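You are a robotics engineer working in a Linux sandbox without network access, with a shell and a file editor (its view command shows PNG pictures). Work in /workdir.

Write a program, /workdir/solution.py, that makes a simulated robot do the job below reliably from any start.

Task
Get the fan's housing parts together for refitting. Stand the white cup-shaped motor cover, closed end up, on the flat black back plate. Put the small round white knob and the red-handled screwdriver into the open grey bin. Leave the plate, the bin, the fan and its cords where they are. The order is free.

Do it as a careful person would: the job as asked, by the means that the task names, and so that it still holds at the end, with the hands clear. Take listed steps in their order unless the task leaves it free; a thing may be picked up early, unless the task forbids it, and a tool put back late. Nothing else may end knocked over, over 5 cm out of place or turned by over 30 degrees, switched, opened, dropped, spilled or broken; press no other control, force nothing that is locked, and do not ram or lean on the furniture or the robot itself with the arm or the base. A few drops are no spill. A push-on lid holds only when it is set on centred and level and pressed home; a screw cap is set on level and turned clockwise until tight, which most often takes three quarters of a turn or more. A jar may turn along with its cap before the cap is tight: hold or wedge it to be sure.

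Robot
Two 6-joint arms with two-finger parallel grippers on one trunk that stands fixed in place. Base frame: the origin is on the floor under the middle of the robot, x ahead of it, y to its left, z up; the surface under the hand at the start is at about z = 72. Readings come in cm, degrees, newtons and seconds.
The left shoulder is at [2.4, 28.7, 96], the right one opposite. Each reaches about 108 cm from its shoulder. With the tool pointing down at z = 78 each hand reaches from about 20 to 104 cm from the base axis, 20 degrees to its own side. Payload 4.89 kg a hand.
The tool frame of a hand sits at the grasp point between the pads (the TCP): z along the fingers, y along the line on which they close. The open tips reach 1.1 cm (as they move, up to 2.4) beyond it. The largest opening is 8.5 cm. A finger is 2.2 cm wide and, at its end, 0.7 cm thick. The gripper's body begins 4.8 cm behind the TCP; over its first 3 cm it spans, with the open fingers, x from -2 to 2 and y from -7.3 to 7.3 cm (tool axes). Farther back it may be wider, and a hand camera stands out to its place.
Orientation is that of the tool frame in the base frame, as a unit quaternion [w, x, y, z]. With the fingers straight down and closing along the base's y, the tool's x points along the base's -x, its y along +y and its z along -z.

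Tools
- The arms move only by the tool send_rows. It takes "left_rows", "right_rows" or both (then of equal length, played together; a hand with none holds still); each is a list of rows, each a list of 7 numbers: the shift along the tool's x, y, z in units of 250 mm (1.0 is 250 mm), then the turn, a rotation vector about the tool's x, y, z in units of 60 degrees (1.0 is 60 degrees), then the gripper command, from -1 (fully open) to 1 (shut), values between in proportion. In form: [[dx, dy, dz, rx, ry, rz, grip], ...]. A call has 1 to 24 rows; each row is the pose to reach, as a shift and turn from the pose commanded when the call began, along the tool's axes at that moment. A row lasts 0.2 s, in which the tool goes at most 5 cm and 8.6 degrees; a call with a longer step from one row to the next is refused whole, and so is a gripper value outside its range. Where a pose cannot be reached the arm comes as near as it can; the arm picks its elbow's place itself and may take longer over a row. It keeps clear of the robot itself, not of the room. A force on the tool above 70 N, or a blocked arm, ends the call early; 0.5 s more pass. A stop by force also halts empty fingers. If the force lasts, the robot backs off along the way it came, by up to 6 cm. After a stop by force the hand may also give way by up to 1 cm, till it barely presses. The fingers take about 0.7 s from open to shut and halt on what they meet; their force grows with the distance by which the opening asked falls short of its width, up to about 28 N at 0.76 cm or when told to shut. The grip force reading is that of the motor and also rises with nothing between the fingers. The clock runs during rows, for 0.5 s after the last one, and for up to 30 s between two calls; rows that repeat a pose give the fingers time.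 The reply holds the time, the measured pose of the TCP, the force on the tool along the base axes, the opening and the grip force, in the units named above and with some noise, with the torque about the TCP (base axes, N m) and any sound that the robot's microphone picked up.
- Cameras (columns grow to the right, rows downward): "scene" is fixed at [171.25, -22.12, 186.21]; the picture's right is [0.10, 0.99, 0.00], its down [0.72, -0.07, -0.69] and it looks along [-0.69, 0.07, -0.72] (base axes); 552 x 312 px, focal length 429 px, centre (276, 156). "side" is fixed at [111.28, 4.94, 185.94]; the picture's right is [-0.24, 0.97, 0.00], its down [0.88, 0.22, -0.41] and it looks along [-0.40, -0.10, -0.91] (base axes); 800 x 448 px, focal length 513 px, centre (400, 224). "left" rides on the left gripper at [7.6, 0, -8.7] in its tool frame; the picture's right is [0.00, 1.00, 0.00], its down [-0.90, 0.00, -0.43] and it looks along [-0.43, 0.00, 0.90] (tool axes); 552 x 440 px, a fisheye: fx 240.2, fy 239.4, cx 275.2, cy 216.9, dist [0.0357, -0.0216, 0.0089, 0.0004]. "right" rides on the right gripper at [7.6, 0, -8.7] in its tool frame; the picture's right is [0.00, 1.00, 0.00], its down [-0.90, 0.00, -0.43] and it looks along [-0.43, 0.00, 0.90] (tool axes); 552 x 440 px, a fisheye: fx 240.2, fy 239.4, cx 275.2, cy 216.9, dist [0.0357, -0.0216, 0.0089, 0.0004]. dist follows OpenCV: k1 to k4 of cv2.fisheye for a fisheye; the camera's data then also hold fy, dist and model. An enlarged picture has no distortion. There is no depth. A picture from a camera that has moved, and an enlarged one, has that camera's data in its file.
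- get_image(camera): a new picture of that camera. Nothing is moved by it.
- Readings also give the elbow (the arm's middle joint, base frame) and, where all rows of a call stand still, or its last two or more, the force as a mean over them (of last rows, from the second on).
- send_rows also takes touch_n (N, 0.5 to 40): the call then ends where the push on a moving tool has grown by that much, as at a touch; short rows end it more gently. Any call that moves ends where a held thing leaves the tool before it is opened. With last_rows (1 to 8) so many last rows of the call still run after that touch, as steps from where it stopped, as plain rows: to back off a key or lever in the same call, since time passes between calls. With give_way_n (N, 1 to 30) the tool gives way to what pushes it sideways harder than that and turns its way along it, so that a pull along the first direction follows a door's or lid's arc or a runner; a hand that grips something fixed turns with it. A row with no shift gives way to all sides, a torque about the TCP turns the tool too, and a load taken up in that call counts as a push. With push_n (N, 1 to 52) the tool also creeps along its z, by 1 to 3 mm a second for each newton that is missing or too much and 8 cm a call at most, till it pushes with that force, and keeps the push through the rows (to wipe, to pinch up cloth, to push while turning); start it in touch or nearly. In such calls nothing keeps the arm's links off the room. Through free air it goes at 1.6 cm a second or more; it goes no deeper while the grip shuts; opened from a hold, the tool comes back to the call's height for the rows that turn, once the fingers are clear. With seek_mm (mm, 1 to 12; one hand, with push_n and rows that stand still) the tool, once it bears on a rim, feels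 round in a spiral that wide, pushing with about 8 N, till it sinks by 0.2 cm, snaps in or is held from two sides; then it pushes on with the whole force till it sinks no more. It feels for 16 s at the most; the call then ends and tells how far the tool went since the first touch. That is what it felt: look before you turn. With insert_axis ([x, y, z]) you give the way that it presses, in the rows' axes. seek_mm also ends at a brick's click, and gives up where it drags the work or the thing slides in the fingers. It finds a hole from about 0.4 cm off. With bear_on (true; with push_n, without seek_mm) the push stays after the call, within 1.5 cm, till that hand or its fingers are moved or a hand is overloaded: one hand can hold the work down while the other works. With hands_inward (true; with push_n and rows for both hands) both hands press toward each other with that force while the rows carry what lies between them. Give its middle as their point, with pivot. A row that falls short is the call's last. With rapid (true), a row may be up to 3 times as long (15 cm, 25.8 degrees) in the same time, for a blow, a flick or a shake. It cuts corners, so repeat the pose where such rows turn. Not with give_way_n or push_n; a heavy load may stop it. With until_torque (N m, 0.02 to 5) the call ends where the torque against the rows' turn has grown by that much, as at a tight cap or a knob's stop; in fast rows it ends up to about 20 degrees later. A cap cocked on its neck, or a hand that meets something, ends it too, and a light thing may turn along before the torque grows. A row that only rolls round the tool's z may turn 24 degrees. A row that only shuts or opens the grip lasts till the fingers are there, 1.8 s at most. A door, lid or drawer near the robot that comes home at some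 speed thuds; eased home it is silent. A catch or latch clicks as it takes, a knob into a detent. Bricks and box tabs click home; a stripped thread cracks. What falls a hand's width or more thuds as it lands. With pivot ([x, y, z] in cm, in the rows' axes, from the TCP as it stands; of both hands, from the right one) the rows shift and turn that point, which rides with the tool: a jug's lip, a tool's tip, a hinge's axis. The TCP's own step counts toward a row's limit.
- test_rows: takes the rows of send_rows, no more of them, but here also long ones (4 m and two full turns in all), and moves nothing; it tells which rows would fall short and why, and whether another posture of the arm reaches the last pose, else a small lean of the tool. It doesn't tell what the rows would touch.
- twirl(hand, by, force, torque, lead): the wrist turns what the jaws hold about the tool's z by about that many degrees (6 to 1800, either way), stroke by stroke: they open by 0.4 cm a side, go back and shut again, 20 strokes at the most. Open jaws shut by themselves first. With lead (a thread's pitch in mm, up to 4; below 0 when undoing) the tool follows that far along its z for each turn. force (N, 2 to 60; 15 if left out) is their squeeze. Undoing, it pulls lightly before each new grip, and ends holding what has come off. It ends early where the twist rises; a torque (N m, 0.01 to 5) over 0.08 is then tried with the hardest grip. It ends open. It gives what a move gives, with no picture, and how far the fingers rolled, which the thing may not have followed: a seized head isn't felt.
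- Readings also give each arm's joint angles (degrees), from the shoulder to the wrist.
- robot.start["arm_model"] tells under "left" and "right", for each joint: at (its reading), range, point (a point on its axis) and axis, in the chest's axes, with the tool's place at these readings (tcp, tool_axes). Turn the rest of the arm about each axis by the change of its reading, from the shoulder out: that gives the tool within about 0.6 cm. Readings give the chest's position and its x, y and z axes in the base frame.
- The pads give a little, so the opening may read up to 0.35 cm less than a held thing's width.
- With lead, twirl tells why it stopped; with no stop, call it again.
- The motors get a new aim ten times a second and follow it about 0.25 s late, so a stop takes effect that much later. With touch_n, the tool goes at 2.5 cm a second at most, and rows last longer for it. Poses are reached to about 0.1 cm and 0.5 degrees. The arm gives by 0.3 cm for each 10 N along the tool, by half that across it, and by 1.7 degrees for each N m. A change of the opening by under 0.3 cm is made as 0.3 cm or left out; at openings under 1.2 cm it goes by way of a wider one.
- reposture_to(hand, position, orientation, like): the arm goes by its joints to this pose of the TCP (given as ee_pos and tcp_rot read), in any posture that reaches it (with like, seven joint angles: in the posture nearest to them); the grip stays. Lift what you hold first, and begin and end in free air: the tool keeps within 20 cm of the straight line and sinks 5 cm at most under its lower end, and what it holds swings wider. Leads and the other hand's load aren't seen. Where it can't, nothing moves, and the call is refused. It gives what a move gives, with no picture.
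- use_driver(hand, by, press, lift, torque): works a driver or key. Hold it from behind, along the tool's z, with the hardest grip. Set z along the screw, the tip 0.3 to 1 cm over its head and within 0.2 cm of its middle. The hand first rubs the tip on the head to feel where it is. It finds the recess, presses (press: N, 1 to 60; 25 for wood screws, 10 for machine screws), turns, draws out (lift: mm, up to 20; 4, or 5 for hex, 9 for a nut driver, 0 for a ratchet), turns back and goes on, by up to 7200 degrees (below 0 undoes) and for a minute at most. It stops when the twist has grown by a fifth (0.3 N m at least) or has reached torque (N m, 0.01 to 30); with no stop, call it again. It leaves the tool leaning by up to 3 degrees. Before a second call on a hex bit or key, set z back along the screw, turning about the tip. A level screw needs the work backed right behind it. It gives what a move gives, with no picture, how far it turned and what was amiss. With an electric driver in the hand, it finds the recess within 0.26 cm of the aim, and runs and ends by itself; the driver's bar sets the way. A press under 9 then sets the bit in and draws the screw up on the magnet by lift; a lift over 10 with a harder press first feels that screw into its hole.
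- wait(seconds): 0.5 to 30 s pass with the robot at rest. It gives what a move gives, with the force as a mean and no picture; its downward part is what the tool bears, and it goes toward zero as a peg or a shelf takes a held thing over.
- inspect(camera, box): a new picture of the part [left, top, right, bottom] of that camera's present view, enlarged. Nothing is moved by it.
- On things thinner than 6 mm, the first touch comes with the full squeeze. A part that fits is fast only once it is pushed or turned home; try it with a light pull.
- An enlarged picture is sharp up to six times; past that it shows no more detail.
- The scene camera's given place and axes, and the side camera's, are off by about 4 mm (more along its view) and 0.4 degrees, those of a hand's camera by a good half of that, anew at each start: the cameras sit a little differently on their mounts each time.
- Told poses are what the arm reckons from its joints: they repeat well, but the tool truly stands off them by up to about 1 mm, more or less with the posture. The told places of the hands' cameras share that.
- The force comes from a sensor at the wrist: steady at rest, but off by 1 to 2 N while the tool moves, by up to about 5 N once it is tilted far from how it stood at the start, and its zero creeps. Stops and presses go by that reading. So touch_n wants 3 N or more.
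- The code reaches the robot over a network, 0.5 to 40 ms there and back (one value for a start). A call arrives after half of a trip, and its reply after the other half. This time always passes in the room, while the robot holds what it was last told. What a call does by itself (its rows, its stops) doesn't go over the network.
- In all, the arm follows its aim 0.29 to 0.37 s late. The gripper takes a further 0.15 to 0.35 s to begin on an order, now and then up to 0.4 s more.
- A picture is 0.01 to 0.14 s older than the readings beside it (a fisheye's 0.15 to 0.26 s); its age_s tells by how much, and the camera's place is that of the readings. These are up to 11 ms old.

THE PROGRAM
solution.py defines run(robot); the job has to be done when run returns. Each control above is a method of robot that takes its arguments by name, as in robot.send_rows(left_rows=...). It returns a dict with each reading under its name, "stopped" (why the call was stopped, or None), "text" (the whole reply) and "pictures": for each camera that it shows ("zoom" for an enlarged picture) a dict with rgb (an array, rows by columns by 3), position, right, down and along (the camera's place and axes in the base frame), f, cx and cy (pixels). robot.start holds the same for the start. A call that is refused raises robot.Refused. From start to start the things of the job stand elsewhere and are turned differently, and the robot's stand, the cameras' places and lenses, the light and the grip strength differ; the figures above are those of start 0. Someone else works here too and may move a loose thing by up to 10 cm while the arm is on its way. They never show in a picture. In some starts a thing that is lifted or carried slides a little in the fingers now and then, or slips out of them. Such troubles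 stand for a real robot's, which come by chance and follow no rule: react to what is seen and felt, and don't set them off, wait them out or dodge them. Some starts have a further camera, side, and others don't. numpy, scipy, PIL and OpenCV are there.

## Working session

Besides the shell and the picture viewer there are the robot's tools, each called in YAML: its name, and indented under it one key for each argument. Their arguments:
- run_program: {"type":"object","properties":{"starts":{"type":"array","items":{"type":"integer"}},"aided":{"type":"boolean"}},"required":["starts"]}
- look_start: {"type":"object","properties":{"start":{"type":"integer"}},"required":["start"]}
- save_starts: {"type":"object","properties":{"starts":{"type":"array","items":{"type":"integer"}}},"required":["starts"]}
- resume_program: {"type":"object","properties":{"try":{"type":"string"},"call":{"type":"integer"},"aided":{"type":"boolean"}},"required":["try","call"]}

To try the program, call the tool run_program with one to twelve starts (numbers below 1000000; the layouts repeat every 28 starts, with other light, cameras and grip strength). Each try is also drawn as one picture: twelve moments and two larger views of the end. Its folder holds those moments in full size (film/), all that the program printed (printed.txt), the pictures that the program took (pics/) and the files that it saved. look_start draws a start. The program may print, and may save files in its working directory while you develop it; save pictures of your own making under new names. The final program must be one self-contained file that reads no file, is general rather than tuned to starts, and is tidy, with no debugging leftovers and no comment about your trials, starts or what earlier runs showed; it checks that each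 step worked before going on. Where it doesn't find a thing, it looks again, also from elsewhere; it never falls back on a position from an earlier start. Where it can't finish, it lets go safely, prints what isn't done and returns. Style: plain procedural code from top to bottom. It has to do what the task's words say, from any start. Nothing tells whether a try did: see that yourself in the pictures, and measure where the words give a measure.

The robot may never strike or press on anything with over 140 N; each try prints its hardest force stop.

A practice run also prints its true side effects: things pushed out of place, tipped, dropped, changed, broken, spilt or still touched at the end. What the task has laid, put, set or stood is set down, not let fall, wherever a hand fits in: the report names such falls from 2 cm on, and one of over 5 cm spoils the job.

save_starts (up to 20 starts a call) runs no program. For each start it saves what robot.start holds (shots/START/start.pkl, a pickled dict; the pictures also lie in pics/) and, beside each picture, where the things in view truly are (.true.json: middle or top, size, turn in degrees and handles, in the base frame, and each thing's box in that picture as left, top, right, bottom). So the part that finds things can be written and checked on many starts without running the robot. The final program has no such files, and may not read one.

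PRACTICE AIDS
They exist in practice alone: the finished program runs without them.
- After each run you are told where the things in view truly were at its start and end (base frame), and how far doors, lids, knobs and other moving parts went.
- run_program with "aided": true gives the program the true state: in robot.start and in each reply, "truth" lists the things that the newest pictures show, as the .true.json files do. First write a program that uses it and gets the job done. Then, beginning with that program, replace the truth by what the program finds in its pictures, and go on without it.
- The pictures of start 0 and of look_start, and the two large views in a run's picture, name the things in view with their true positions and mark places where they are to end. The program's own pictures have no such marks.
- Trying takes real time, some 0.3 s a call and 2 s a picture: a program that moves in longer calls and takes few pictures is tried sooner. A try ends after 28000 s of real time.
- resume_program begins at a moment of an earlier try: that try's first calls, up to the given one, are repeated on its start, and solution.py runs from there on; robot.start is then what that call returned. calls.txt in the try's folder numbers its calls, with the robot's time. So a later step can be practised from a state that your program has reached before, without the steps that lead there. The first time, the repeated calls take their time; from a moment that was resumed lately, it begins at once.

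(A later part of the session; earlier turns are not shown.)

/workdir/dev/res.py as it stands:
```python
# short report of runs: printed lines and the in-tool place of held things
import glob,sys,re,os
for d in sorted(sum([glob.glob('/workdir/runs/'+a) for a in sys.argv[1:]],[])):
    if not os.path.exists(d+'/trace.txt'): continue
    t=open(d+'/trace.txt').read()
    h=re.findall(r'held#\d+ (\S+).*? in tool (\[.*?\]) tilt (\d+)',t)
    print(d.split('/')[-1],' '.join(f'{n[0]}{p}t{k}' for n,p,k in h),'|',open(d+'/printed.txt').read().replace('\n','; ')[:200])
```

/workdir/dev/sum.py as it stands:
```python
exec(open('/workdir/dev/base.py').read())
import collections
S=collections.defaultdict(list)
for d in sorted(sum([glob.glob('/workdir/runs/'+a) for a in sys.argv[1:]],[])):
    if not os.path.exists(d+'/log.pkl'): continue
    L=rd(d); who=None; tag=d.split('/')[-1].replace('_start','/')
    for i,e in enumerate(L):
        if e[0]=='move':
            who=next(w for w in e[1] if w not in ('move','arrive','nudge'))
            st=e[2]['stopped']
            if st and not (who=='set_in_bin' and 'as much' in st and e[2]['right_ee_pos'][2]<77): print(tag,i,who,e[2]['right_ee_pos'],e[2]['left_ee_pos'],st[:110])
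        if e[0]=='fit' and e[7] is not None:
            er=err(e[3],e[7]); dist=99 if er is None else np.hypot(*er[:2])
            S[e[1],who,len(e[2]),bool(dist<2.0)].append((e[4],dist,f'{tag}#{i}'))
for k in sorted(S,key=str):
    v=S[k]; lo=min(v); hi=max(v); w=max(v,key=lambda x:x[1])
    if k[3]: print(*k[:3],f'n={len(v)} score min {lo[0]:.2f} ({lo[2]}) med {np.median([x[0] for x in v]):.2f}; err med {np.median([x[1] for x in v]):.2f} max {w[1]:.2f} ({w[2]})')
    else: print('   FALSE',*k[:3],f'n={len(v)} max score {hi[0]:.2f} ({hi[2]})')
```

```bash
cd /workdir && python dev/res.py '028*' | tail -60; python dev/sum.py '028*' | tail -30; cat dev/mk.sh; wc -l src/*.py
```

```text
028_start80 c[-4.78 0.03 2.61]t94 s[0.22 0.03 1.87]t169 | knob: the knob is not where it was; Done.; 
028_start81 c[-4.65 0.00 2.60]t94 s[0.30 -0.06 2.09]t10 | Done.; 
028_start82 c[-4.67 -0.08 2.75]t94 s[0.38 -0.01 1.89]t163 | knob: the knob is not where it was; Done.; 
028_start83 c[-4.53 -0.01 3.16]t96 s[-0.05 -0.04 0.19]t13 | Done.; 
028_start84 c[-4.62 -0.11 2.71]t94 s[-0.24 -0.07 0.11]t10 | Done.; 
028_start85 c[-4.55 0.02 2.98]t96 s[-0.37 -0.09 0.08]t5 | Done.; 
028_start86 c[-4.60 0.06 2.68]t94 s[-0.01 -0.00 0.24]t12 | Done.; 
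028_start87 c[-4.67 -0.00 2.72]t94 s[0.04 -0.02 0.32]t19 | Done.; 
028_start88 c[-4.75 0.03 2.73]t94 s[-0.14 0.03 0.21]t15 | Done.; 
028_start89 c[-4.69 -0.05 2.65]t94 s[-0.15 0.04 0.13]t16 | Done.; 
028_start90 c[-4.50 -0.01 3.23]t96 s[-0.15 0.08 -0.22]t12 | Done.; 
028_start91 c[-4.72 -0.02 2.63]t94 s[-0.18 -0.03 0.25]t14 | Done.; 
028/81 56 pick_up [62.99, -30.18, 75.89] [48.01, 30.01, 111.96] stopped in row 4 (right hand): the force on the tool changed by as much as was asked; the commanded pose now l
back plate find 1 n=12 score min 0.80 (028/87#78) med 0.84; err med 0.27 max 0.41 (028/89#81)
back plate view_plate 1 n=35 score min 0.63 (028/85#151) med 0.83; err med 0.18 max 0.48 (028/89#151)
bin find 1 n=12 score min 0.52 (028/81#3) med 0.60; err med 0.24 max 1.16 (028/87#3)
bin set_in_bin 1 n=24 score min 0.48 (028/83#25) med 0.53; err med 0.23 max 0.46 (028/88#60)
bin view_bin 2 n=50 score min 0.45 (028/91#70) med 0.57; err med 0.10 max 0.44 (028/89#36)
knob come_down 1 n=14 score min 0.56 (028/82#51) med 0.67; err med 0.17 max 1.25 (028/82#51)
knob find 1 n=14 score min 0.69 (028/89#45) med 0.80; err med 0.31 max 0.85 (028/90#45)
knob hover_over 1 n=14 score min 0.61 (028/80#64) med 0.68; err med 0.10 max 0.24 (028/82#48)
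   FALSE knob view_bin 2 n=1 max score 0.31 (028/80#58)
knob view_bin 2 n=13 score min 0.41 (028/84#71) med 0.71; err med 0.23 max 0.34 (028/82#58)
motor cover come_down 1 n=11 score min 0.68 (028/87#93) med 0.74; err med 0.20 max 0.34 (028/81#96)
motor cover come_down 2 n=12 score min 0.49 (028/90#118) med 0.58; err med 0.16 max 0.30 (028/90#118)
   FALSE motor cover find 1 n=3 max score 0.26 (028/80#150)
motor cover find 1 n=50 score min 0.44 (028/91#103) med 0.56; err med 0.34 max 0.77 (028/81#112)
motor cover hover_over 1 n=11 score min 0.65 (028/87#90) med 0.72; err med 0.24 max 0.35 (028/81#93)
motor cover hover_over 2 n=12 score min 0.51 (028/81#127) med 0.56; err med 0.17 max 0.38 (028/85#114)
motor cover view_plate 1 n=35 score min 0.26 (028/86#81) med 0.62; err med 0.32 max 1.30 (028/86#81)
screwdriver come_down 1 n=12 score min 0.58 (028/85#17) med 0.60; err med 0.05 max 0.12 (028/80#17)
screwdriver find 1 n=12 score min 0.68 (028/84#11) med 0.73; err med 0.30 max 0.46 (028/83#11)
screwdriver hover_over 1 n=12 score min 0.66 (028/88#14) med 0.68; err med 0.09 max 0.17 (028/84#14)
screwdriver view_bin 2 n=12 score min 0.56 (028/89#37) med 0.58; err med 0.23 max 0.44 (028/86#37)
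#!/bin/bash
cd /workdir; cat src/[a-z]_*.py > solution.py; [ "$1" = final ] || cat dev/hooks.py >> solution.py; python -m py_compile solution.py && wc -l solution.py
   62 src/a_head.py
  271 src/b_see.py
  168 src/c_move.py
  176 src/d_bin.py
  184 src/e_cover.py
  861 total
```

```bash
cd /workdir && cat src/a_head.py src/b_see.py
```

```text
"""Stand the motor cover on the back plate; put the knob and the screwdriver into the bin.

The right hand carries the screwdriver and the knob.  The cover is wider than the jaws open,
so the left hand slides it up to the plate and both hands lift it between their open fingers.
Things are found by matching their outlines in the hand cameras' pictures.
Lengths are in cm, angles in degrees, forces in N, all in the base frame.
"""
import math
from functools import partial

import cv2
import numpy as np
from scipy.spatial.transform import Rotation

TABLE = 72.0
UP = np.array([0.0, 0.0, 1.0])
FINGERS_DOWN = np.diag([-1.0, 1.0, -1.0])
FULL_OPENING = 8.5
HANDS = ("left", "right")
ATTEMPTS = 5
TOUCH = 4.0

CLEAR_HEIGHT = 94.0
ARM_FOOT = {"left": np.array([6.0, 42.0, 96.0]), "right": np.array([6.0, -42.0, 96.0])}
PARKED = {"left": (48.0, 30.0, 112.0), "right": (48.0, -30.0, 112.0)}
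LOOKOUTS = {"left": [(52, 28, 112, 10), (60, 18, 110, 6), (48, 40, 110, 16), (54, 4, 112, 6), (46, 30, 108, -4)],
            "right": [(52, -26, 112, 0), (52, -40, 110, 0), (50, -10, 110, 0), (66, -24, 108, 12), (62, -20, 102, -12)]}

SCREWDRIVER_LEAN = 16.0
HOLD_AZIMUTH, HOLD_HEIGHT, SQUEEZE = 80.0, 11.5, 12.0


# ---------------------------------------------------------------- geometry

def turn(axis, angle):
    return Rotation.from_rotvec(np.asarray(axis, float) * angle, degrees=True).as_matrix()


def heading(angle):
    angle = np.radians(angle)
    return np.stack([np.cos(angle), np.sin(angle), np.zeros_like(angle)], -1)


def bearing(vector):
    return math.degrees(math.atan2(vector[1], vector[0]))


def wrap(angle):
    return (angle + 180.0) % 360.0 - 180.0


def at_height(place, z):
    return np.array([place[0], place[1], z], float)


def apart(a, b):
    return math.hypot(a[0] - b[0], a[1] - b[1])


def normalised(vectors):
    return vectors / (np.linalg.norm(vectors, axis=-1, keepdims=True) + 1e-9)


# ---------------------------------------------------------------- pictures

def bend(view, angle):
    k = view["dist"]
    square = angle * angle
    return angle * (1 + square * (k[0] + square * (k[1] + square * (k[2] + square * k[3]))))


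def project(view, points):
    """Pixel columns and rows of points in space."""
    axes = np.stack([view["right"], view["down"], view["along"]], 1)
    x, y, z = np.moveaxis((points - view["position"]) @ axes, -1, 0)
    if view.get("model") == "fisheye":
        radius = np.hypot(x, y) + 1e-9
        scale = bend(view, np.arctan2(radius, z)) / radius
    else:
        scale = 1.0 / np.maximum(z, 0.1)
    return view["cx"] + view["f"] * x * scale, view["cy"] + view.get("fy", view["f"]) * y * scale


def pixel_rays(view):
    """The direction in space of every pixel."""
    rows, columns = np.indices(view["rgb"].shape[:2])
    x = (columns - view["cx"]) / view["f"]
    y = (rows - view["cy"]) / view.get("fy", view["f"])
    z = np.ones_like(x)
    if view.get("model") == "fisheye":
        radius = np.hypot(x, y) + 1e-9
        angles = np.linspace(0.0, 1.8, 200)
        z = radius / np.tan(np.interp(radius, bend(view, angles), angles))
    axes = np.stack([view["right"], view["down"], view["along"]])
    return normalised(np.stack([x, y, z], -1) @ axes)


def make_view(picture, tcp, axes, opening):
    """A hand camera's picture with the mask of its free pixels and its colour classes."""
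    view = dict(picture, edges={})
    view["rays"] = pixel_rays(view)
    eye = axes.T @ (view["position"] - tcp)
    rays = view["rays"] @ axes
    free = view["rays"] @ view["along"] > 0.44
    for face in (1.3, 0.0, -1.3):
        depth = (face - eye[0]) / np.minimum(rays[..., 0], -1e-3)
        side = np.abs(eye[1] + depth * rays[..., 1]) - opening / 2
        ahead = eye[2] + depth * rays[..., 2] - fingertip_reach(opening)
        finger = (ahead < 0.4) & (side > -0.4 + 0.4 * np.minimum(ahead + 3.5, 0)) & (side < 1.2 - 0.5 * ahead)
        free &= ~(finger | ((ahead < -5.0) & (side < 6.0)))
    view["free"] = free.astype(np.float32)
    colour = cv2.GaussianBlur(view["rgb"].astype(np.float32), (0, 0), 1.2)
    grey = colour.mean(2)
    red, green, blue = np.moveaxis(colour / colour[free & (grey >= np.percentile(grey[free], 70))].mean(0), -1, 0)
    tone = (red + green + blue) / 3
    view["red"] = (red > 1.9 * np.maximum(green, blue) + 0.03).astype(np.float32)
    view["maroon"] = ((red > 1.3 * green) & (green < 0.3)).astype(np.float32)
    view["black"] = (tone < 0.27).astype(np.float32) * (1 - view["red"])
    view["grey"] = ((tone > 0.12) & (tone < 0.85) & (red < 1.25 * blue)).astype(np.float32)
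    view["white"] = ((tone > 0.33) & (red < 1.7 * blue)).astype(np.float32)
    return view


def fingertip_reach(opening):
    """How far the tips stand out beyond the TCP."""
    return float(np.interp(opening, [0.0, 3.1, 6.2, 8.5], [2.4, 2.15, 1.7, 1.1]))


def edge_field(view, blur):
    """Edge direction (as a doubled angle) times distinctness, so that faint edges count fully."""
    blur = max(1.0, round(blur * 2) / 2)
    if blur not in view["edges"]:
        red, green, blue = np.moveaxis(view["rgb"].astype(np.float32), -1, 0)
        xx = yy = xy = 0.0
        for layer in (red + green + blue, red - green, red + green - 2 * blue):
            layer = cv2.GaussianBlur(layer, (0, 0), blur)
            gx, gy = cv2.Sobel(layer, -1, 1, 0), cv2.Sobel(layer, -1, 0, 1)
            noise = np.percentile((gx * gx + gy * gy)[view["free"] > 0], 40) + 4.0 / blur ** 2
            xx, yy, xy = xx + gx * gx / noise, yy + gy * gy / noise, xy + gx * gy / noise
        size = 2 * round(blur) + 1
        strongest = cv2.dilate(xx + yy, np.ones((size, size), np.uint8)) + 12.0
        view["edges"][blur] = np.dstack([(xx - yy) / strongest, 2 * xy / strongest]) * view["free"][..., None]
    return view["edges"][blur]


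def sample(layer, columns, rows):
    return cv2.remap(layer, columns.astype(np.float32), rows.astype(np.float32), cv2.INTER_LINEAR)


# ---------------------------------------------------------------- shapes
# An outline is an array of rows (point, direction, thickness) in the thing's own frame, running
# counterclockwise seen from above.  Its silhouette lies that thickness outside each point.

def arc(x, radius, z, start, end, count, thickness=0.0):
    angles = start + (end - start) * (np.arange(count) + 0.5) / count
    return np.c_[radius * heading(angles) + [x, 0, z], heading(angles + 90), np.full(count, thickness)]


def line(start, end, count, thickness=0.0):
    points = np.linspace(start, end, 2 * count + 1)[1::2]
    return np.c_[points, np.tile(normalised(np.subtract(end, start, dtype=float)), (count, 1)), np.zeros(count) + thickness]


def patch(xs, ys, z):
    return np.array([[x, y, z] for x in xs for y in ys], float)


def polyline(corners, counts):
    return np.vstack([line(a, b, count) for a, b, count in zip(corners, corners[1:], counts)])


def rests(height, yaws=(0.0,), roll=0.0):
    return [(height, yaw, roll) for yaw in yaws]


def plate_outline():
    side = 90 + math.degrees(math.asin((PLATE_WIDE - PLATE_NARROW) / PLATE_LENGTH))
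    a, b = PLATE_WIDE * heading(side), PLATE_NARROW * heading(side) - [PLATE_LENGTH, 0, 0]
    return np.vstack([arc(0, PLATE_WIDE, 0, -side, side, 20), line(a, b, 10),
                      arc(-PLATE_LENGTH, PLATE_NARROW, 0, side, 360 - side, 12), line(b * [1, -1, 1], a * [1, -1, 1], 10)])


def screwdriver_outline():
    profile = [(-5.1, 1.4), (-3.5, 1.58), (-1.0, 1.55), (1.0, 1.3), (3.0, 0.97), (4.4, 1.0)]
    parts = [arc(-5.15, 0.0, 0, 110, 250, 10, 0.9), arc(4.3, 0.0, -0.2, -50, 50, 4, 0.9),
             line([6, 0, -0.3], [15, 0, -0.8], 6, 0.3), line([15, 0, -0.8], [6, 0, -0.3], 6, 0.3)]
    for (x0, r0), (x1, r1) in zip(profile, profile[1:]):
        radii = np.linspace(r0, r1, 7)[1::2]
        parts += [line([x0, 0, 0], [x1, 0, 0], 3, radii), line([x1, 0, 0], [x0, 0, 0], 3, radii[::-1])]
    return np.vstack(parts)


def pad_outline():
    corners = np.array([[1, 5.05, 0.2], [1, 5.05, 1], [1, 4.25, 1], [-1, 4.25, 1], [-1, 4.25, -2.6]])
    return np.vstack([polyline(corners * [1, side, 1], (3, 6, 8, 10)) for side in (1, -1)])


def bin_outline():
    rim = [[x, y, BIN_HEIGHT] for x, y in ((-11.8, -6.4), (-11.8, -7.4), (11.5, -7.4), (11.5, 7.4), (-11.8, 7.4), (-11.8, 6.4))]
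    floor = [[x, y, BIN_FLOOR] for x, y in ((-11.0, -6.9), (9.65, -6.9), (9.65, 6.9), (-11.0, 6.9), (-11.0, -6.9))]
    return np.vstack([polyline(rim, (3, 16, 14, 16, 3)), polyline(floor, (10, 8, 10, 8)),
                      line([-11.85, 6.4, 6.4], [-11.85, -6.4, 6.4], 10)])


PLATE_WIDE, PLATE_NARROW, PLATE_LENGTH, PLATE_SEAT = 6.75, 4.4, 14.5, 0.6
BIN_HALF_LENGTH, BIN_HALF_WIDTH, BIN_HEIGHT, BIN_FLOOR = 11.75, 7.5, 12.6, 0.4
COVER_HEIGHT, COVER_FOOT = 14.6, 6.3
MATTRESS_BULGE = (3.0, 0.0)
HAND_HULL = np.vstack([patch([-1.1, 1.1], [-5.0, 5.0], 1.1), patch([-2, 0, 2], np.linspace(-7.3, 7.3, 9), -4.8),
                       patch([10.0], [-2.5, 0, 2.5], -8.7)])

# A pose is (x, y, z, yaw, roll).  The origins: the middle of the knob's rim, the foot of the cover
# and of the bin, the middle of the plate's wide end, and the gripping place on the screwdriver's handle.
# The knob may rest on its stem, on its cap or tipped over on its rim.
KNOB = dict(name="knob", colour="white", steps=[1, 1, 0, 12, 0], least=0.5,
            rests=rests(2.65) + rests(0.85) + rests(2.2, range(0, 360, 20), 42.0),
            outline=arc(0, 2.75, 0, 0, 360, 48, 0.35), inside=patch([-1.4, 0, 1.4], [-1.4, 0, 1.4], 0.4))
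COVER = dict(name="motor cover", colour="white", steps=[1, 1, 0, 0, 0], least=0.42, rests=rests(0.0) + rests(PLATE_SEAT), wall=(5.25, 5.9),
             outline=arc(0, 4.0, 13.3, 0, 360, 64, 1.1), inside=patch([-2.8, 0, 2.8], [-2.8, 0, 2.8], COVER_HEIGHT))
PLATE = dict(name="back plate", colour="black", steps=[1, 1, 0, 5, 0], least=0.4, rests=rests(0.0, range(0, 360, 6)),
             outline=plate_outline(), inside=patch([-10, -7, -4, 0, 4], [-3.5, 0, 3.5], 0.6))
SCREWDRIVER = dict(name="screwdriver", colour="red", steps=[1, 1, 0, 8, 0], least=0.35, rests=rests(1.55, range(0, 360, 9)),
                   outline=screwdriver_outline(), inside=patch([-4, -2, 0, 2, 4], [0], 0.4))
BIN = dict(name="bin", colour="grey", steps=[1, 1, 0, 5, 4], least=0.35, rests=rests(0.3, range(-84, 90, 6)),
           outline=bin_outline(), inside=patch([-6, -2, 2, 6, 9], [-4, 0, 4], 8))
MATTRESS = dict(name="mattress", colour="maroon", steps=[1, 1, 0, 0, 0], least=0.35, rests=rests(0.0),
                outline=polyline([[0, 22, 0], [0, 0, 0], [26, 0, 0]], (20, 24)), inside=patch([4, 9, 14], [4, 10, 16], 0.0))
KNOB.update({"approach": FULL_OPENING, "widths": (0.4, 6.8), "carry height": 91.0, "in bin": dict(steps=[1, 1, 1, 12, 12])})
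SCREWDRIVER.update({"approach": 5.2, "widths": (2.3, 3.7), "carry height": 95.5, "in bin": dict(steps=[1, 1, 1, 8, 0])})
PADS = dict(colour="free", steps=[1, 1, 1, 0, 0], outline=pad_outline(), inside=patch([0], [-4.25, 4.25], -1))


def placed(poses, points, shift=True):
    """Points of a thing's own frame at each of the poses."""
    yaw, roll = np.radians(poses[:, 3:4]), np.radians(poses[:, 4:5])
    y = points[:, 1] * np.cos(roll) - points[:, 2] * np.sin(roll)
    z = points[:, 1] * np.sin(roll) + points[:, 2] * np.cos(roll)
    world = np.stack([points[:, 0] * np.cos(yaw) - y * np.sin(yaw), points[:, 0] * np.sin(yaw) + y * np.cos(yaw), z], -1)
    return world + poses[:, None, :3] if shift else world


def silhouette(shape, poses, eye):
    points = placed(poses, shape["outline"][:, :3])
    directions = placed(poses, shape["outline"][:, 3:6], shift=False)
    points += shape["outline"][:, 6:] * normalised(np.cross(directions, eye - points))
    if "wall" in shape:
        # Seen from the side, a cup's wall and foot take the place of the near part of its top edge.
        top, foot = shape["wall"]
        level = (eye - poses[:, :3]) * [1, 1, 0]
        distance = np.linalg.norm(level, axis=1)[:, None]
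        facing = np.degrees(np.arctan2(level[:, 1:2], level[:, :1]))
        edge = top - (foot - top) * (eye[2] - poses[:, 2:3] - 13.5) / 13.0
        half = np.degrees(np.arccos(np.clip(edge / (distance + 1e-6), -1, 1)))
        angles = np.degrees(np.arctan2(shape["outline"][:, 1], shape["outline"][:, 0]))
        share = wrap(angles - facing) / (half + 1e-6)
        near = (np.abs(share) < 1) & (distance > 9)
        on_wall = (np.abs(share) > 0.25)[..., None]
        height = (0.5 + 13.0 * np.clip((np.abs(share) - 0.25) / 0.75, 0, 1))[..., None]
        outward = heading(facing + half * np.clip(share / 0.25, -1, 1))
        wall = poses[:, None, :3] + (foot + (top - foot) * (height - 0.5) / 13.0) * outward + height * UP
        along = np.where(on_wall, UP + outward * (top - foot) / 13.0, np.cross(UP, outward))
        points, directions = np.where(near[..., None], wall, points), np.where(near[..., None], along, directions)
    return points, directions


def colour_match(shape, views, poses):
    points = placed(poses, shape["inside"])
    good = seen = 0.0
    for view in views:
        pixels = project(view, points)
        free = sample(view["free"], *pixels)
        good, seen = good + (sample(view[shape["colour"]], *pixels) * free).sum(1), seen + free.sum(1)
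    return good / np.maximum(seen, 0.5 * len(shape["inside"]))


def match(shape, views, poses, slack):
    """How well the pictures show the shape at each pose, from 0 to 1, within about slack cm."""
    good = seen = 0.0
    normals = placed(poses, UP[None], shift=False)[:, 0]
    for view in views:
        points, directions = silhouette(shape, poses, view["position"])
        columns, rows = project(view, points)
        ahead = project(view, points + 0.05 * directions)
        doubled = 2 * np.arctan2(ahead[0] - columns, rows - ahead[1])
        distance = np.linalg.norm(np.median(points[:, 0], 0) - view["position"])
        field = sample(edge_field(view, slack * view["f"] / distance), columns, rows)
        # An outline seen edge-on would fit any straight line, so it counts for less.
        facing = np.minimum(np.abs((normals * normalised(view["position"] - poses[:, :3])).sum(1)) / 0.65, 1.0)
        good = good + facing * (field[..., 0] * np.cos(doubled) + field[..., 1] * np.sin(doubled)).mean(1)
        seen = seen + sample(view["free"], columns, rows).mean(1)
    return good / np.maximum(seen, 0.7 * len(views)) * colour_match(shape, views, poses) * (0.6 + 0.4 * normals[:, 2])


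def refine(shape, views, pose, slack):
    """Climb from a pose to the best match near it."""
    choices = [[0, -step, step] if step else [0] for step in shape["steps"]]
    moves = np.stack(np.meshgrid(*choices, indexing="ij"), -1).reshape(-1, 5)
    for size in (slack, slack / 2, slack / 4):
        for _ in range(12):
            scores = match(shape, views, pose + size * moves, slack)
            pose = pose + size * moves[scores.argmax()]
            if scores.argmax() == 0:
                break
    return pose, float(scores.max())


def search(shape, views, near, span, ground=TABLE):
    """The shape's best pose on the ground within span of a place, and how well it matches."""
    spacing = 1.0 if len(shape["rests"]) > 30 else 0.5
    offsets = np.arange(-span, span, spacing)
    places = patch(near[0] + offsets, near[1] + offsets, ground)
    poses = np.vstack([np.c_[places + height * UP, np.tile((yaw, roll), (len(places), 1))] for height, yaw, roll in shape["rests"]])
    colours = np.concatenate([colour_match(shape, views, part) for part in np.array_split(poses, 1 + len(poses) // 20000)])
    poses = poses[colours >= max(0.4, 0.75 * colours.max())]
    if not len(poses):
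        return None, 0.0
    scores = np.concatenate([match(shape, views, part, 0.6 * spacing) for part in np.array_split(poses, 1 + len(poses) // 4000)])
    fits = []
    for _ in range(8):
        pose = poses[scores.argmax()]
        scores[(np.hypot(*(poses - pose)[:, :2].T) < 2.0) & (np.abs(wrap(poses[:, 3] - pose[3])) < 25) & (poses[:, 2] == pose[2])] = -1
        fits.append(refine(shape, views, refine(shape, views, pose, 0.35)[0], 0.15))
    return max(fits, key=lambda fit: fit[1])


def camera_shift(picture, tcp, axes):
    """How far a hand camera sits off its stated place, in the tool frame, judged by the open pads."""
    view = dict(picture, edges={}, free=np.ones(picture["rgb"].shape[:2], np.float32))
    view.update({key: axes.T @ picture[key] for key in ("right", "down", "along")}, position=axes.T @ (picture["position"] - tcp))
    steps = np.arange(-1.0, 1.01, 0.1)
    poses = np.stack(np.meshgrid(steps, steps, steps, [0], [0], indexing="ij"), -1).reshape(-1, 5)
    pose, score = refine(PADS, [view], poses[match(PADS, [view], poses, 0.08).argmax()], 0.04)
    return -pose[:3] if score > 0.4 else np.zeros(3)
```

```bash
cd /workdir && cat src/c_move.py src/d_bin.py
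```

```text
# ---------------------------------------------------------------- moving
# The rig is a dict with the robot, its last readings, the openings asked and the cameras' shifts.

def stance(azimuth, lean):
    """Tool axes with the camera toward the azimuth and the wrist leaning that way."""
    return turn(UP, azimuth + 180.0) @ turn([0, 1, 0], -lean) @ FINGERS_DOWN


def tool(rig, hand):
    w, x, y, z = rig["readings"][hand + "_tcp_rot"]
    return np.array(rig["readings"][hand + "_ee_pos"], float), Rotation.from_quat([x, y, z, w]).as_matrix()


def opening(rig, hand):
    return rig["readings"][hand + "_gripper_width"]


def force(rig, hand):
    return np.array(rig["readings"][hand + "_contact_force"], float)


def play(rig, paths, touch=None):
    """Send each hand along its list of (shift, turn) in the base frame; tells whether a touch ended that."""
    call = {} if touch is None else {"touch_n": touch}
    for hand, path in paths.items():
        axes = tool(rig, hand)[1]
        grip = 1.0 - 2.0 * rig["asked"][hand] / FULL_OPENING
        call[hand + "_rows"] = [[*map(float, shift @ axes / 25.0), *map(float, rotation @ axes / 60.0), grip]
                                for shift, rotation in path]
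    rig["readings"] = rig["robot"].send_rows(**call)
    stopped = rig["readings"]["stopped"]
    if stopped and not (touch and "as much as was asked" in stopped):
        raise RuntimeError(stopped)
    return bool(stopped)


def tilt_and_spin(axes):
    """Tool axes as a tilt vector and a spin, counted from the middle of the wrist's range."""
    pivot = np.cross(-UP, axes[:, 2])
    tilt = normalised(pivot) * math.degrees(math.atan2(np.linalg.norm(pivot), -axes[2, 2]))
    return np.r_[tilt, bearing(-(turn(tilt, -1.0) @ axes)[:, 0])]


def move(rig, goals, step=4.0, touch=None):
    """Take hands straight toward their (place, axes); tells whether they got there."""
    while True:
        ways = {}
        for hand, (place, axes) in goals.items():
            here, now = tool(rig, hand)
            ways[hand] = place - here, now, tilt_and_spin(now), tilt_and_spin(axes) - tilt_and_spin(now)
        count = math.ceil(max(max(np.linalg.norm(shift) / step, (np.linalg.norm(change[:3]) + abs(change[3])) / 8.0, 1)
                              for shift, _, _, change in ways.values()))
        paths = {hand: [] for hand in goals}
        for share in np.minimum(np.arange(1, min(count + 1, 20) + 1) / count, 1.0):
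            for hand, (shift, now, begin, change) in ways.items():
                angles = begin + share * change
                rotation = turn(angles[:3], 1.0) @ turn(UP, angles[3]) @ FINGERS_DOWN @ now.T
                paths[hand].append((share * shift, Rotation.from_matrix(rotation).as_rotvec(degrees=True)))
        if play(rig, paths, touch):
            return False
        for hand, path in paths.items():
            if np.linalg.norm(tool(rig, hand)[0] - goals[hand][0] + ways[hand][0] - path[-1][0]) > 1.0:
                return False
        if count <= 20:
            return True


def arrive(rig, goals, step=4.0, touch=None):
    if not move(rig, goals, step, touch):
        raise RuntimeError(rig["readings"]["stopped"] or "a hand fell short of its goal")


def nudge(rig, shifts, step=1.0, touch=None):
    """Shift hands from where they were last told to be, which keeps a squeeze between them."""
    count = int(np.clip(math.ceil(max(map(np.linalg.norm, shifts.values())) / step), 1, 22))
    shares = np.minimum(np.arange(1, count + 3) / count, 1.0)
    return play(rig, {hand: [(share * shift, np.zeros(3)) for share in shares] for hand, shift in shifts.items()}, touch)


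def set_opening(rig, hand, width):
    rig["asked"][hand] = width
    nudge(rig, {hand: np.zeros(3)})


def rise(rig, hand, z):
    """Draw a hand back along its fingers up to that height."""
    place, axes = tool(rig, hand)
    if place[2] < z - 0.5:
        move(rig, {hand: (place + (z - place[2]) * axes[:, 2] / axes[2, 2], axes)}, step=3.5)


def park(rig, hand):
    rise(rig, hand, CLEAR_HEIGHT)
    if np.linalg.norm(tool(rig, hand)[0] - PARKED[hand]) > 1.0:
        move(rig, {hand: (np.array(PARKED[hand]), FINGERS_DOWN)})


# ---------------------------------------------------------------- looking

def look(rig, hand):
    place, axes = tool(rig, hand)
    picture = dict(rig["robot"].get_image(camera=hand)["pictures"][hand])
    picture["position"] = picture["position"] + axes @ rig["camera shift"][hand]
    return make_view(picture, place, axes, opening(rig, hand))


def past(view, cover):
    """The view without the part that the cover hides, if its pose is known."""
    if cover is not None:
        ring = cover[:3] + 5.9 * heading(np.arange(0.0, 360.0, 20.0))
        pixels = np.stack(project(view, np.vstack([ring, ring + COVER_HEIGHT * UP])), -1)
        cv2.fillConvexPoly(view["free"], cv2.convexHull(pixels.astype(np.int32)), 0.0)
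    return dict(view, edges={})


def sight(shape, views, near, span=12.0):
    """The shape's pose if the views show it near that place, else None."""
    pose, score = search(shape, views, near, span)
    return pose if score >= shape["least"] else None


def find(rig, hand, shape, cover=None):
    """Search the table from one lookout after another; a doubtful match gains from each other one that agrees."""
    fits = []
    for x, y, z, lean in LOOKOUTS[hand]:
        move(rig, {hand: (np.array([x, y, z]), stance(180.0, lean))})
        pose, score = search(shape, [past(look(rig, hand), cover)], (x + 18.0, y), 38.0)
        if score > shape["least"] + 0.1:
            return pose
        if score > 0.7 * shape["least"]:
            fits.append((pose, score))
    scores = [score + 0.1 * sum(apart(pose, other) < 2.0 for other, _ in fits if other is not pose) for pose, score in fits]
    if max(scores, default=0.0) < shape["least"]:
        raise RuntimeError(f"the {shape['name']} is nowhere in sight")
    return fits[np.argmax(scores)][0]


def still_there(rig, shape, expected, hands):
    """The pose of a thing that these hands' cameras must show close to where it is expected."""
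    pose, score = search(shape, [look(rig, hand) for hand in hands], expected, 10.0)
    if score < 0.7 * shape["least"] or apart(pose, expected) > 2.5:
        raise RuntimeError(f"the {shape['name']} is not where it was")
    return pose


def hover_over(rig, shape, pose, goals, height):
    """Go to goals(pose, height), clear above everything, and look at the thing from there."""
    move(rig, goals(pose, height), step=3.0)
    return still_there(rig, shape, pose, goals(pose, height))


def come_down(rig, shape, pose, goals, height):
    """Go down to goals(pose, 0), with a close look at that height on the way."""
    for _ in range(4):
        arrive(rig, goals(pose, height), step=1.0, touch=TOUCH + 1.0)
        pose, expected = still_there(rig, shape, pose, goals(pose, height)), pose
        if apart(pose, expected) < 0.6:
            arrive(rig, goals(pose, 1.0), step=1.0, touch=TOUCH)
            move(rig, goals(pose, 0.0), step=0.5, touch=TOUCH)
            return pose
    raise RuntimeError(f"the {shape['name']} keeps moving")


def frame_of(pose):
    """The origin and axes of a thing's own frame."""
    return pose[:3], turn(UP, pose[3]) @ turn([1, 0, 0], pose[4])


# ---------------------------------------------------------------- the screwdriver and the knob

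def view_bin(rig, box):
    """The bin's pose and two views into it; box is where it was seen last, if anywhere."""
    for _ in range(4):
        if box is None:
            box = find(rig, "right", BIN)
        views = []
        for ahead, z, lean in ((8.0, 99.0, -12.0), (-8.0, 101.0, 0.0)):
            move(rig, {"right": (at_height(box[:3] + ahead * heading(box[3]), z), stance(box[3] + 180.0, lean))})
            views.append(look(rig, "right"))
        box, expected = sight(BIN, views, box), box
        if box is not None and apart(box, expected) < 1.5:
            return box, views
    raise RuntimeError("the bin is not where it was")


def recheck_bin(rig, box):
    """The bin's pose as seen past the load, which changes only if another place clearly fits better."""
    shape = dict(BIN, colour="free", steps=[1, 1, 0, 5, 0], rests=rests(0.3, box[3] + np.arange(-12, 13, 6), box[4]))
    views = [look(rig, "right")]
    pose, score = search(shape, views, box, 11.0)
    moved = pose is not None and apart(pose, box) > 1.5 and score > refine(shape, views, box, 0.15)[1] + 0.1
    return pose if moved else box


def lies_in_bin(shape, views, box, least):
    pose, score = search(dict(shape, **shape["in bin"]), views, box, BIN_HALF_LENGTH, box[2] + BIN_FLOOR)
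    return score >= least and not off_bin(pose, box).any()


def off_bin(pose, box):
    """The level way from the nearest point of the bin to a thing, which is zero inside."""
    axes = turn(UP, box[3])
    offset = at_height(pose[:2] - box[:2], 0.0) @ axes
    half = np.array([BIN_HALF_LENGTH, BIN_HALF_WIDTH, 0.0])
    return axes @ (offset - np.clip(offset, -half, half))


def screwdriver_grasp(pose, back):
    """The right hand on the handle, drawn back along the fingers; it leans more to reach further."""
    lean = np.interp(apart(pose, ARM_FOOT["right"]), [97.5, 106.0], [SCREWDRIVER_LEAN, 42.0])
    axes = stance(pose[3] + 180.0, lean)
    return {"right": (pose[:3] - (1.0 + back) * axes[:, 2], axes)}


def stem_up(knob):
    return knob[2] < TABLE + 1.0


def knob_grasp(pose, above, box, facing=None):
    """The right hand round the knob: camera and wrist away from the bin, the jaws across a tipped knob's slope."""
    away = off_bin(pose, box)
    freedom = np.interp(np.linalg.norm(away), [6.0, 13.0], [0.0, 1.0])
    azimuth = bearing(away) % 360.0
    azimuth += freedom * wrap((90.0 if facing is None else facing) - azimuth)
    height = 3.6 if stem_up(pose) else 2.0
    axes = stance(np.clip(azimuth % 360.0, 35.0, 325.0), np.interp(np.linalg.norm(away), [4.0, 8.0], [12.0, 2.0]))
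    return {"right": (at_height(pose, TABLE + height + above), axes)}


def holds(rig):
    return rig["taken from"] is not None and opening(rig, "right") > rig["asked"]["right"] + 0.4


def check_hold(rig, shape):
    if not (holds(rig) and shape["widths"][0] < opening(rig, "right") < shape["widths"][1]):
        raise RuntimeError(f"the {shape['name']} is not in the fingers")


def pick_up(rig, shape, pose, box):
    rig["asked"]["right"] = shape["approach"]
    grasp = screwdriver_grasp if shape is SCREWDRIVER else partial(knob_grasp, box=box)
    pose = hover_over(rig, shape, pose, grasp, 17.0)
    if shape is KNOB and pose[4]:
        grasp = partial(grasp, facing=pose[3] - 90.0)
        pose = hover_over(rig, shape, pose, grasp, 17.0)
    pose = come_down(rig, shape, pose, grasp, 7.0)
    rig["taken from"] = partial(grasp, pose)
    set_opening(rig, "right", 2.5 if shape is KNOB and not stem_up(pose) else 0.0)
    check_hold(rig, shape)
    arrive(rig, grasp(pose, 1.8), step=0.9)
    load = force(rig, "right")
    origin, axes = frame_of(box)
    if shape is KNOB and (pose[:3] - origin) @ axes[:, 1] > BIN_HALF_WIDTH + 3.0:
        # A dropped knob rolls far, so it stays low until it is beside the bin and well off the table's edge.
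        move(rig, grasp(at_height(origin + axes @ [3.0, 13.0, 0.0], pose[2]), 1.8), touch=TOUCH + 1.0)
    rise(rig, "right", shape["carry height"])
    check_hold(rig, shape)
    if np.linalg.norm(force(rig, "right") - load) > 3.0:
        raise RuntimeError(f"the {shape['name']} has caught on something")


def way_into_bin(shape, box):
    """The screwdriver goes in slantwise, past the ledge on the back wall, and the knob beside it."""
    origin, axes = frame_of(box)
    floor = origin + BIN_FLOOR * axes[:, 2]
    if shape is SCREWDRIVER:
        slant = axes @ turn(UP, -19.0)
        tool_axes = slant @ stance(180.0, SCREWDRIVER_LEAN)
        place = floor + axes @ [10.4, -5.9, 1.55] - 15.9 * slant[:, 0] - tool_axes[:, 2]
        way = [(-1.4, 0, 20.0), (-1.4, 0, 8.0), (0, 0, 6.0), (0, 0, 1.0), (0, 0, -1.0)]
    else:
        tool_axes = axes @ turn([0, 1, 0], -10.0) @ stance(90.0, 0.0)
        place = floor + axes @ [-1.5, 3.0, 2.3]
        way = [(0, 0, 16.0), (0, 0, 2.3), (0, 0, -1.0)]
    return [{"right": (place + axes @ offset, tool_axes)} for offset in way]


def set_in_bin(rig, shape, box):
    for _ in range(3):
        goals = way_into_bin(shape, box)
        arrive(rig, goals[0], step=3.0)
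        check_hold(rig, shape)
        box, expected = recheck_bin(rig, box), box
        if box is expected:
            break
    else:
        raise RuntimeError("the bin is not where it was")
    rig["way out"] = goals[0]
    for goal in goals[1:]:
        if not move(rig, goal, step=0.4 if goal is goals[-1] else 1.5, touch=TOUCH):
            break
    if tool(rig, "right")[0][2] > goals[-2]["right"][0][2] + 0.8:
        raise RuntimeError(f"the {shape['name']} met something on its way into the bin")
    check_hold(rig, shape)
    let_go(rig)


def let_go(rig):
    rig["taken from"] = None
    set_opening(rig, "right", min(FULL_OPENING, opening(rig, "right") + 1.3))


def back_out(rig):
    """Bring the right hand out into the open, empty: what it still holds goes back where it was."""
    if rig["taken from"] is not None:
        nudge(rig, {"right": np.zeros(3)})
    holding = holds(rig)
    if not holding and rig["asked"]["right"] < 4.0:
        let_go(rig)
    way_out, rig["way out"] = rig["way out"], None
    if way_out is not None:
        move(rig, way_out, step=2.0)
    if holding:
        rise(rig, "right", CLEAR_HEIGHT)
        arrive(rig, rig["taken from"](21.0), step=3.0)
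        move(rig, rig["taken from"](-0.3), step=1.0, touch=2 * TOUCH)
        let_go(rig)
    rig["taken from"] = None
    rise(rig, "right", CLEAR_HEIGHT)
    rig["asked"]["right"] = FULL_OPENING


def bring_to_bin(rig, shape):
    set_down = False
    for attempt in range(ATTEMPTS + 1):
        try:
            back_out(rig)
            park(rig, "left")
            rig["bin"], views = view_bin(rig, rig["bin"])
            if attempt and lies_in_bin(shape, views, rig["bin"], 0.28 if set_down else 0.42):
                return True
            pose = find(rig, "right", shape)
            if not off_bin(pose, rig["bin"]).any():
                return True
            if attempt < ATTEMPTS:
                set_down = False
                pick_up(rig, shape, pose, rig["bin"])
                set_in_bin(rig, shape, rig["bin"])
                set_down = True
        except rig["troubles"] as trouble:
            print(f"{shape['name']}: {trouble}")
    return False
```

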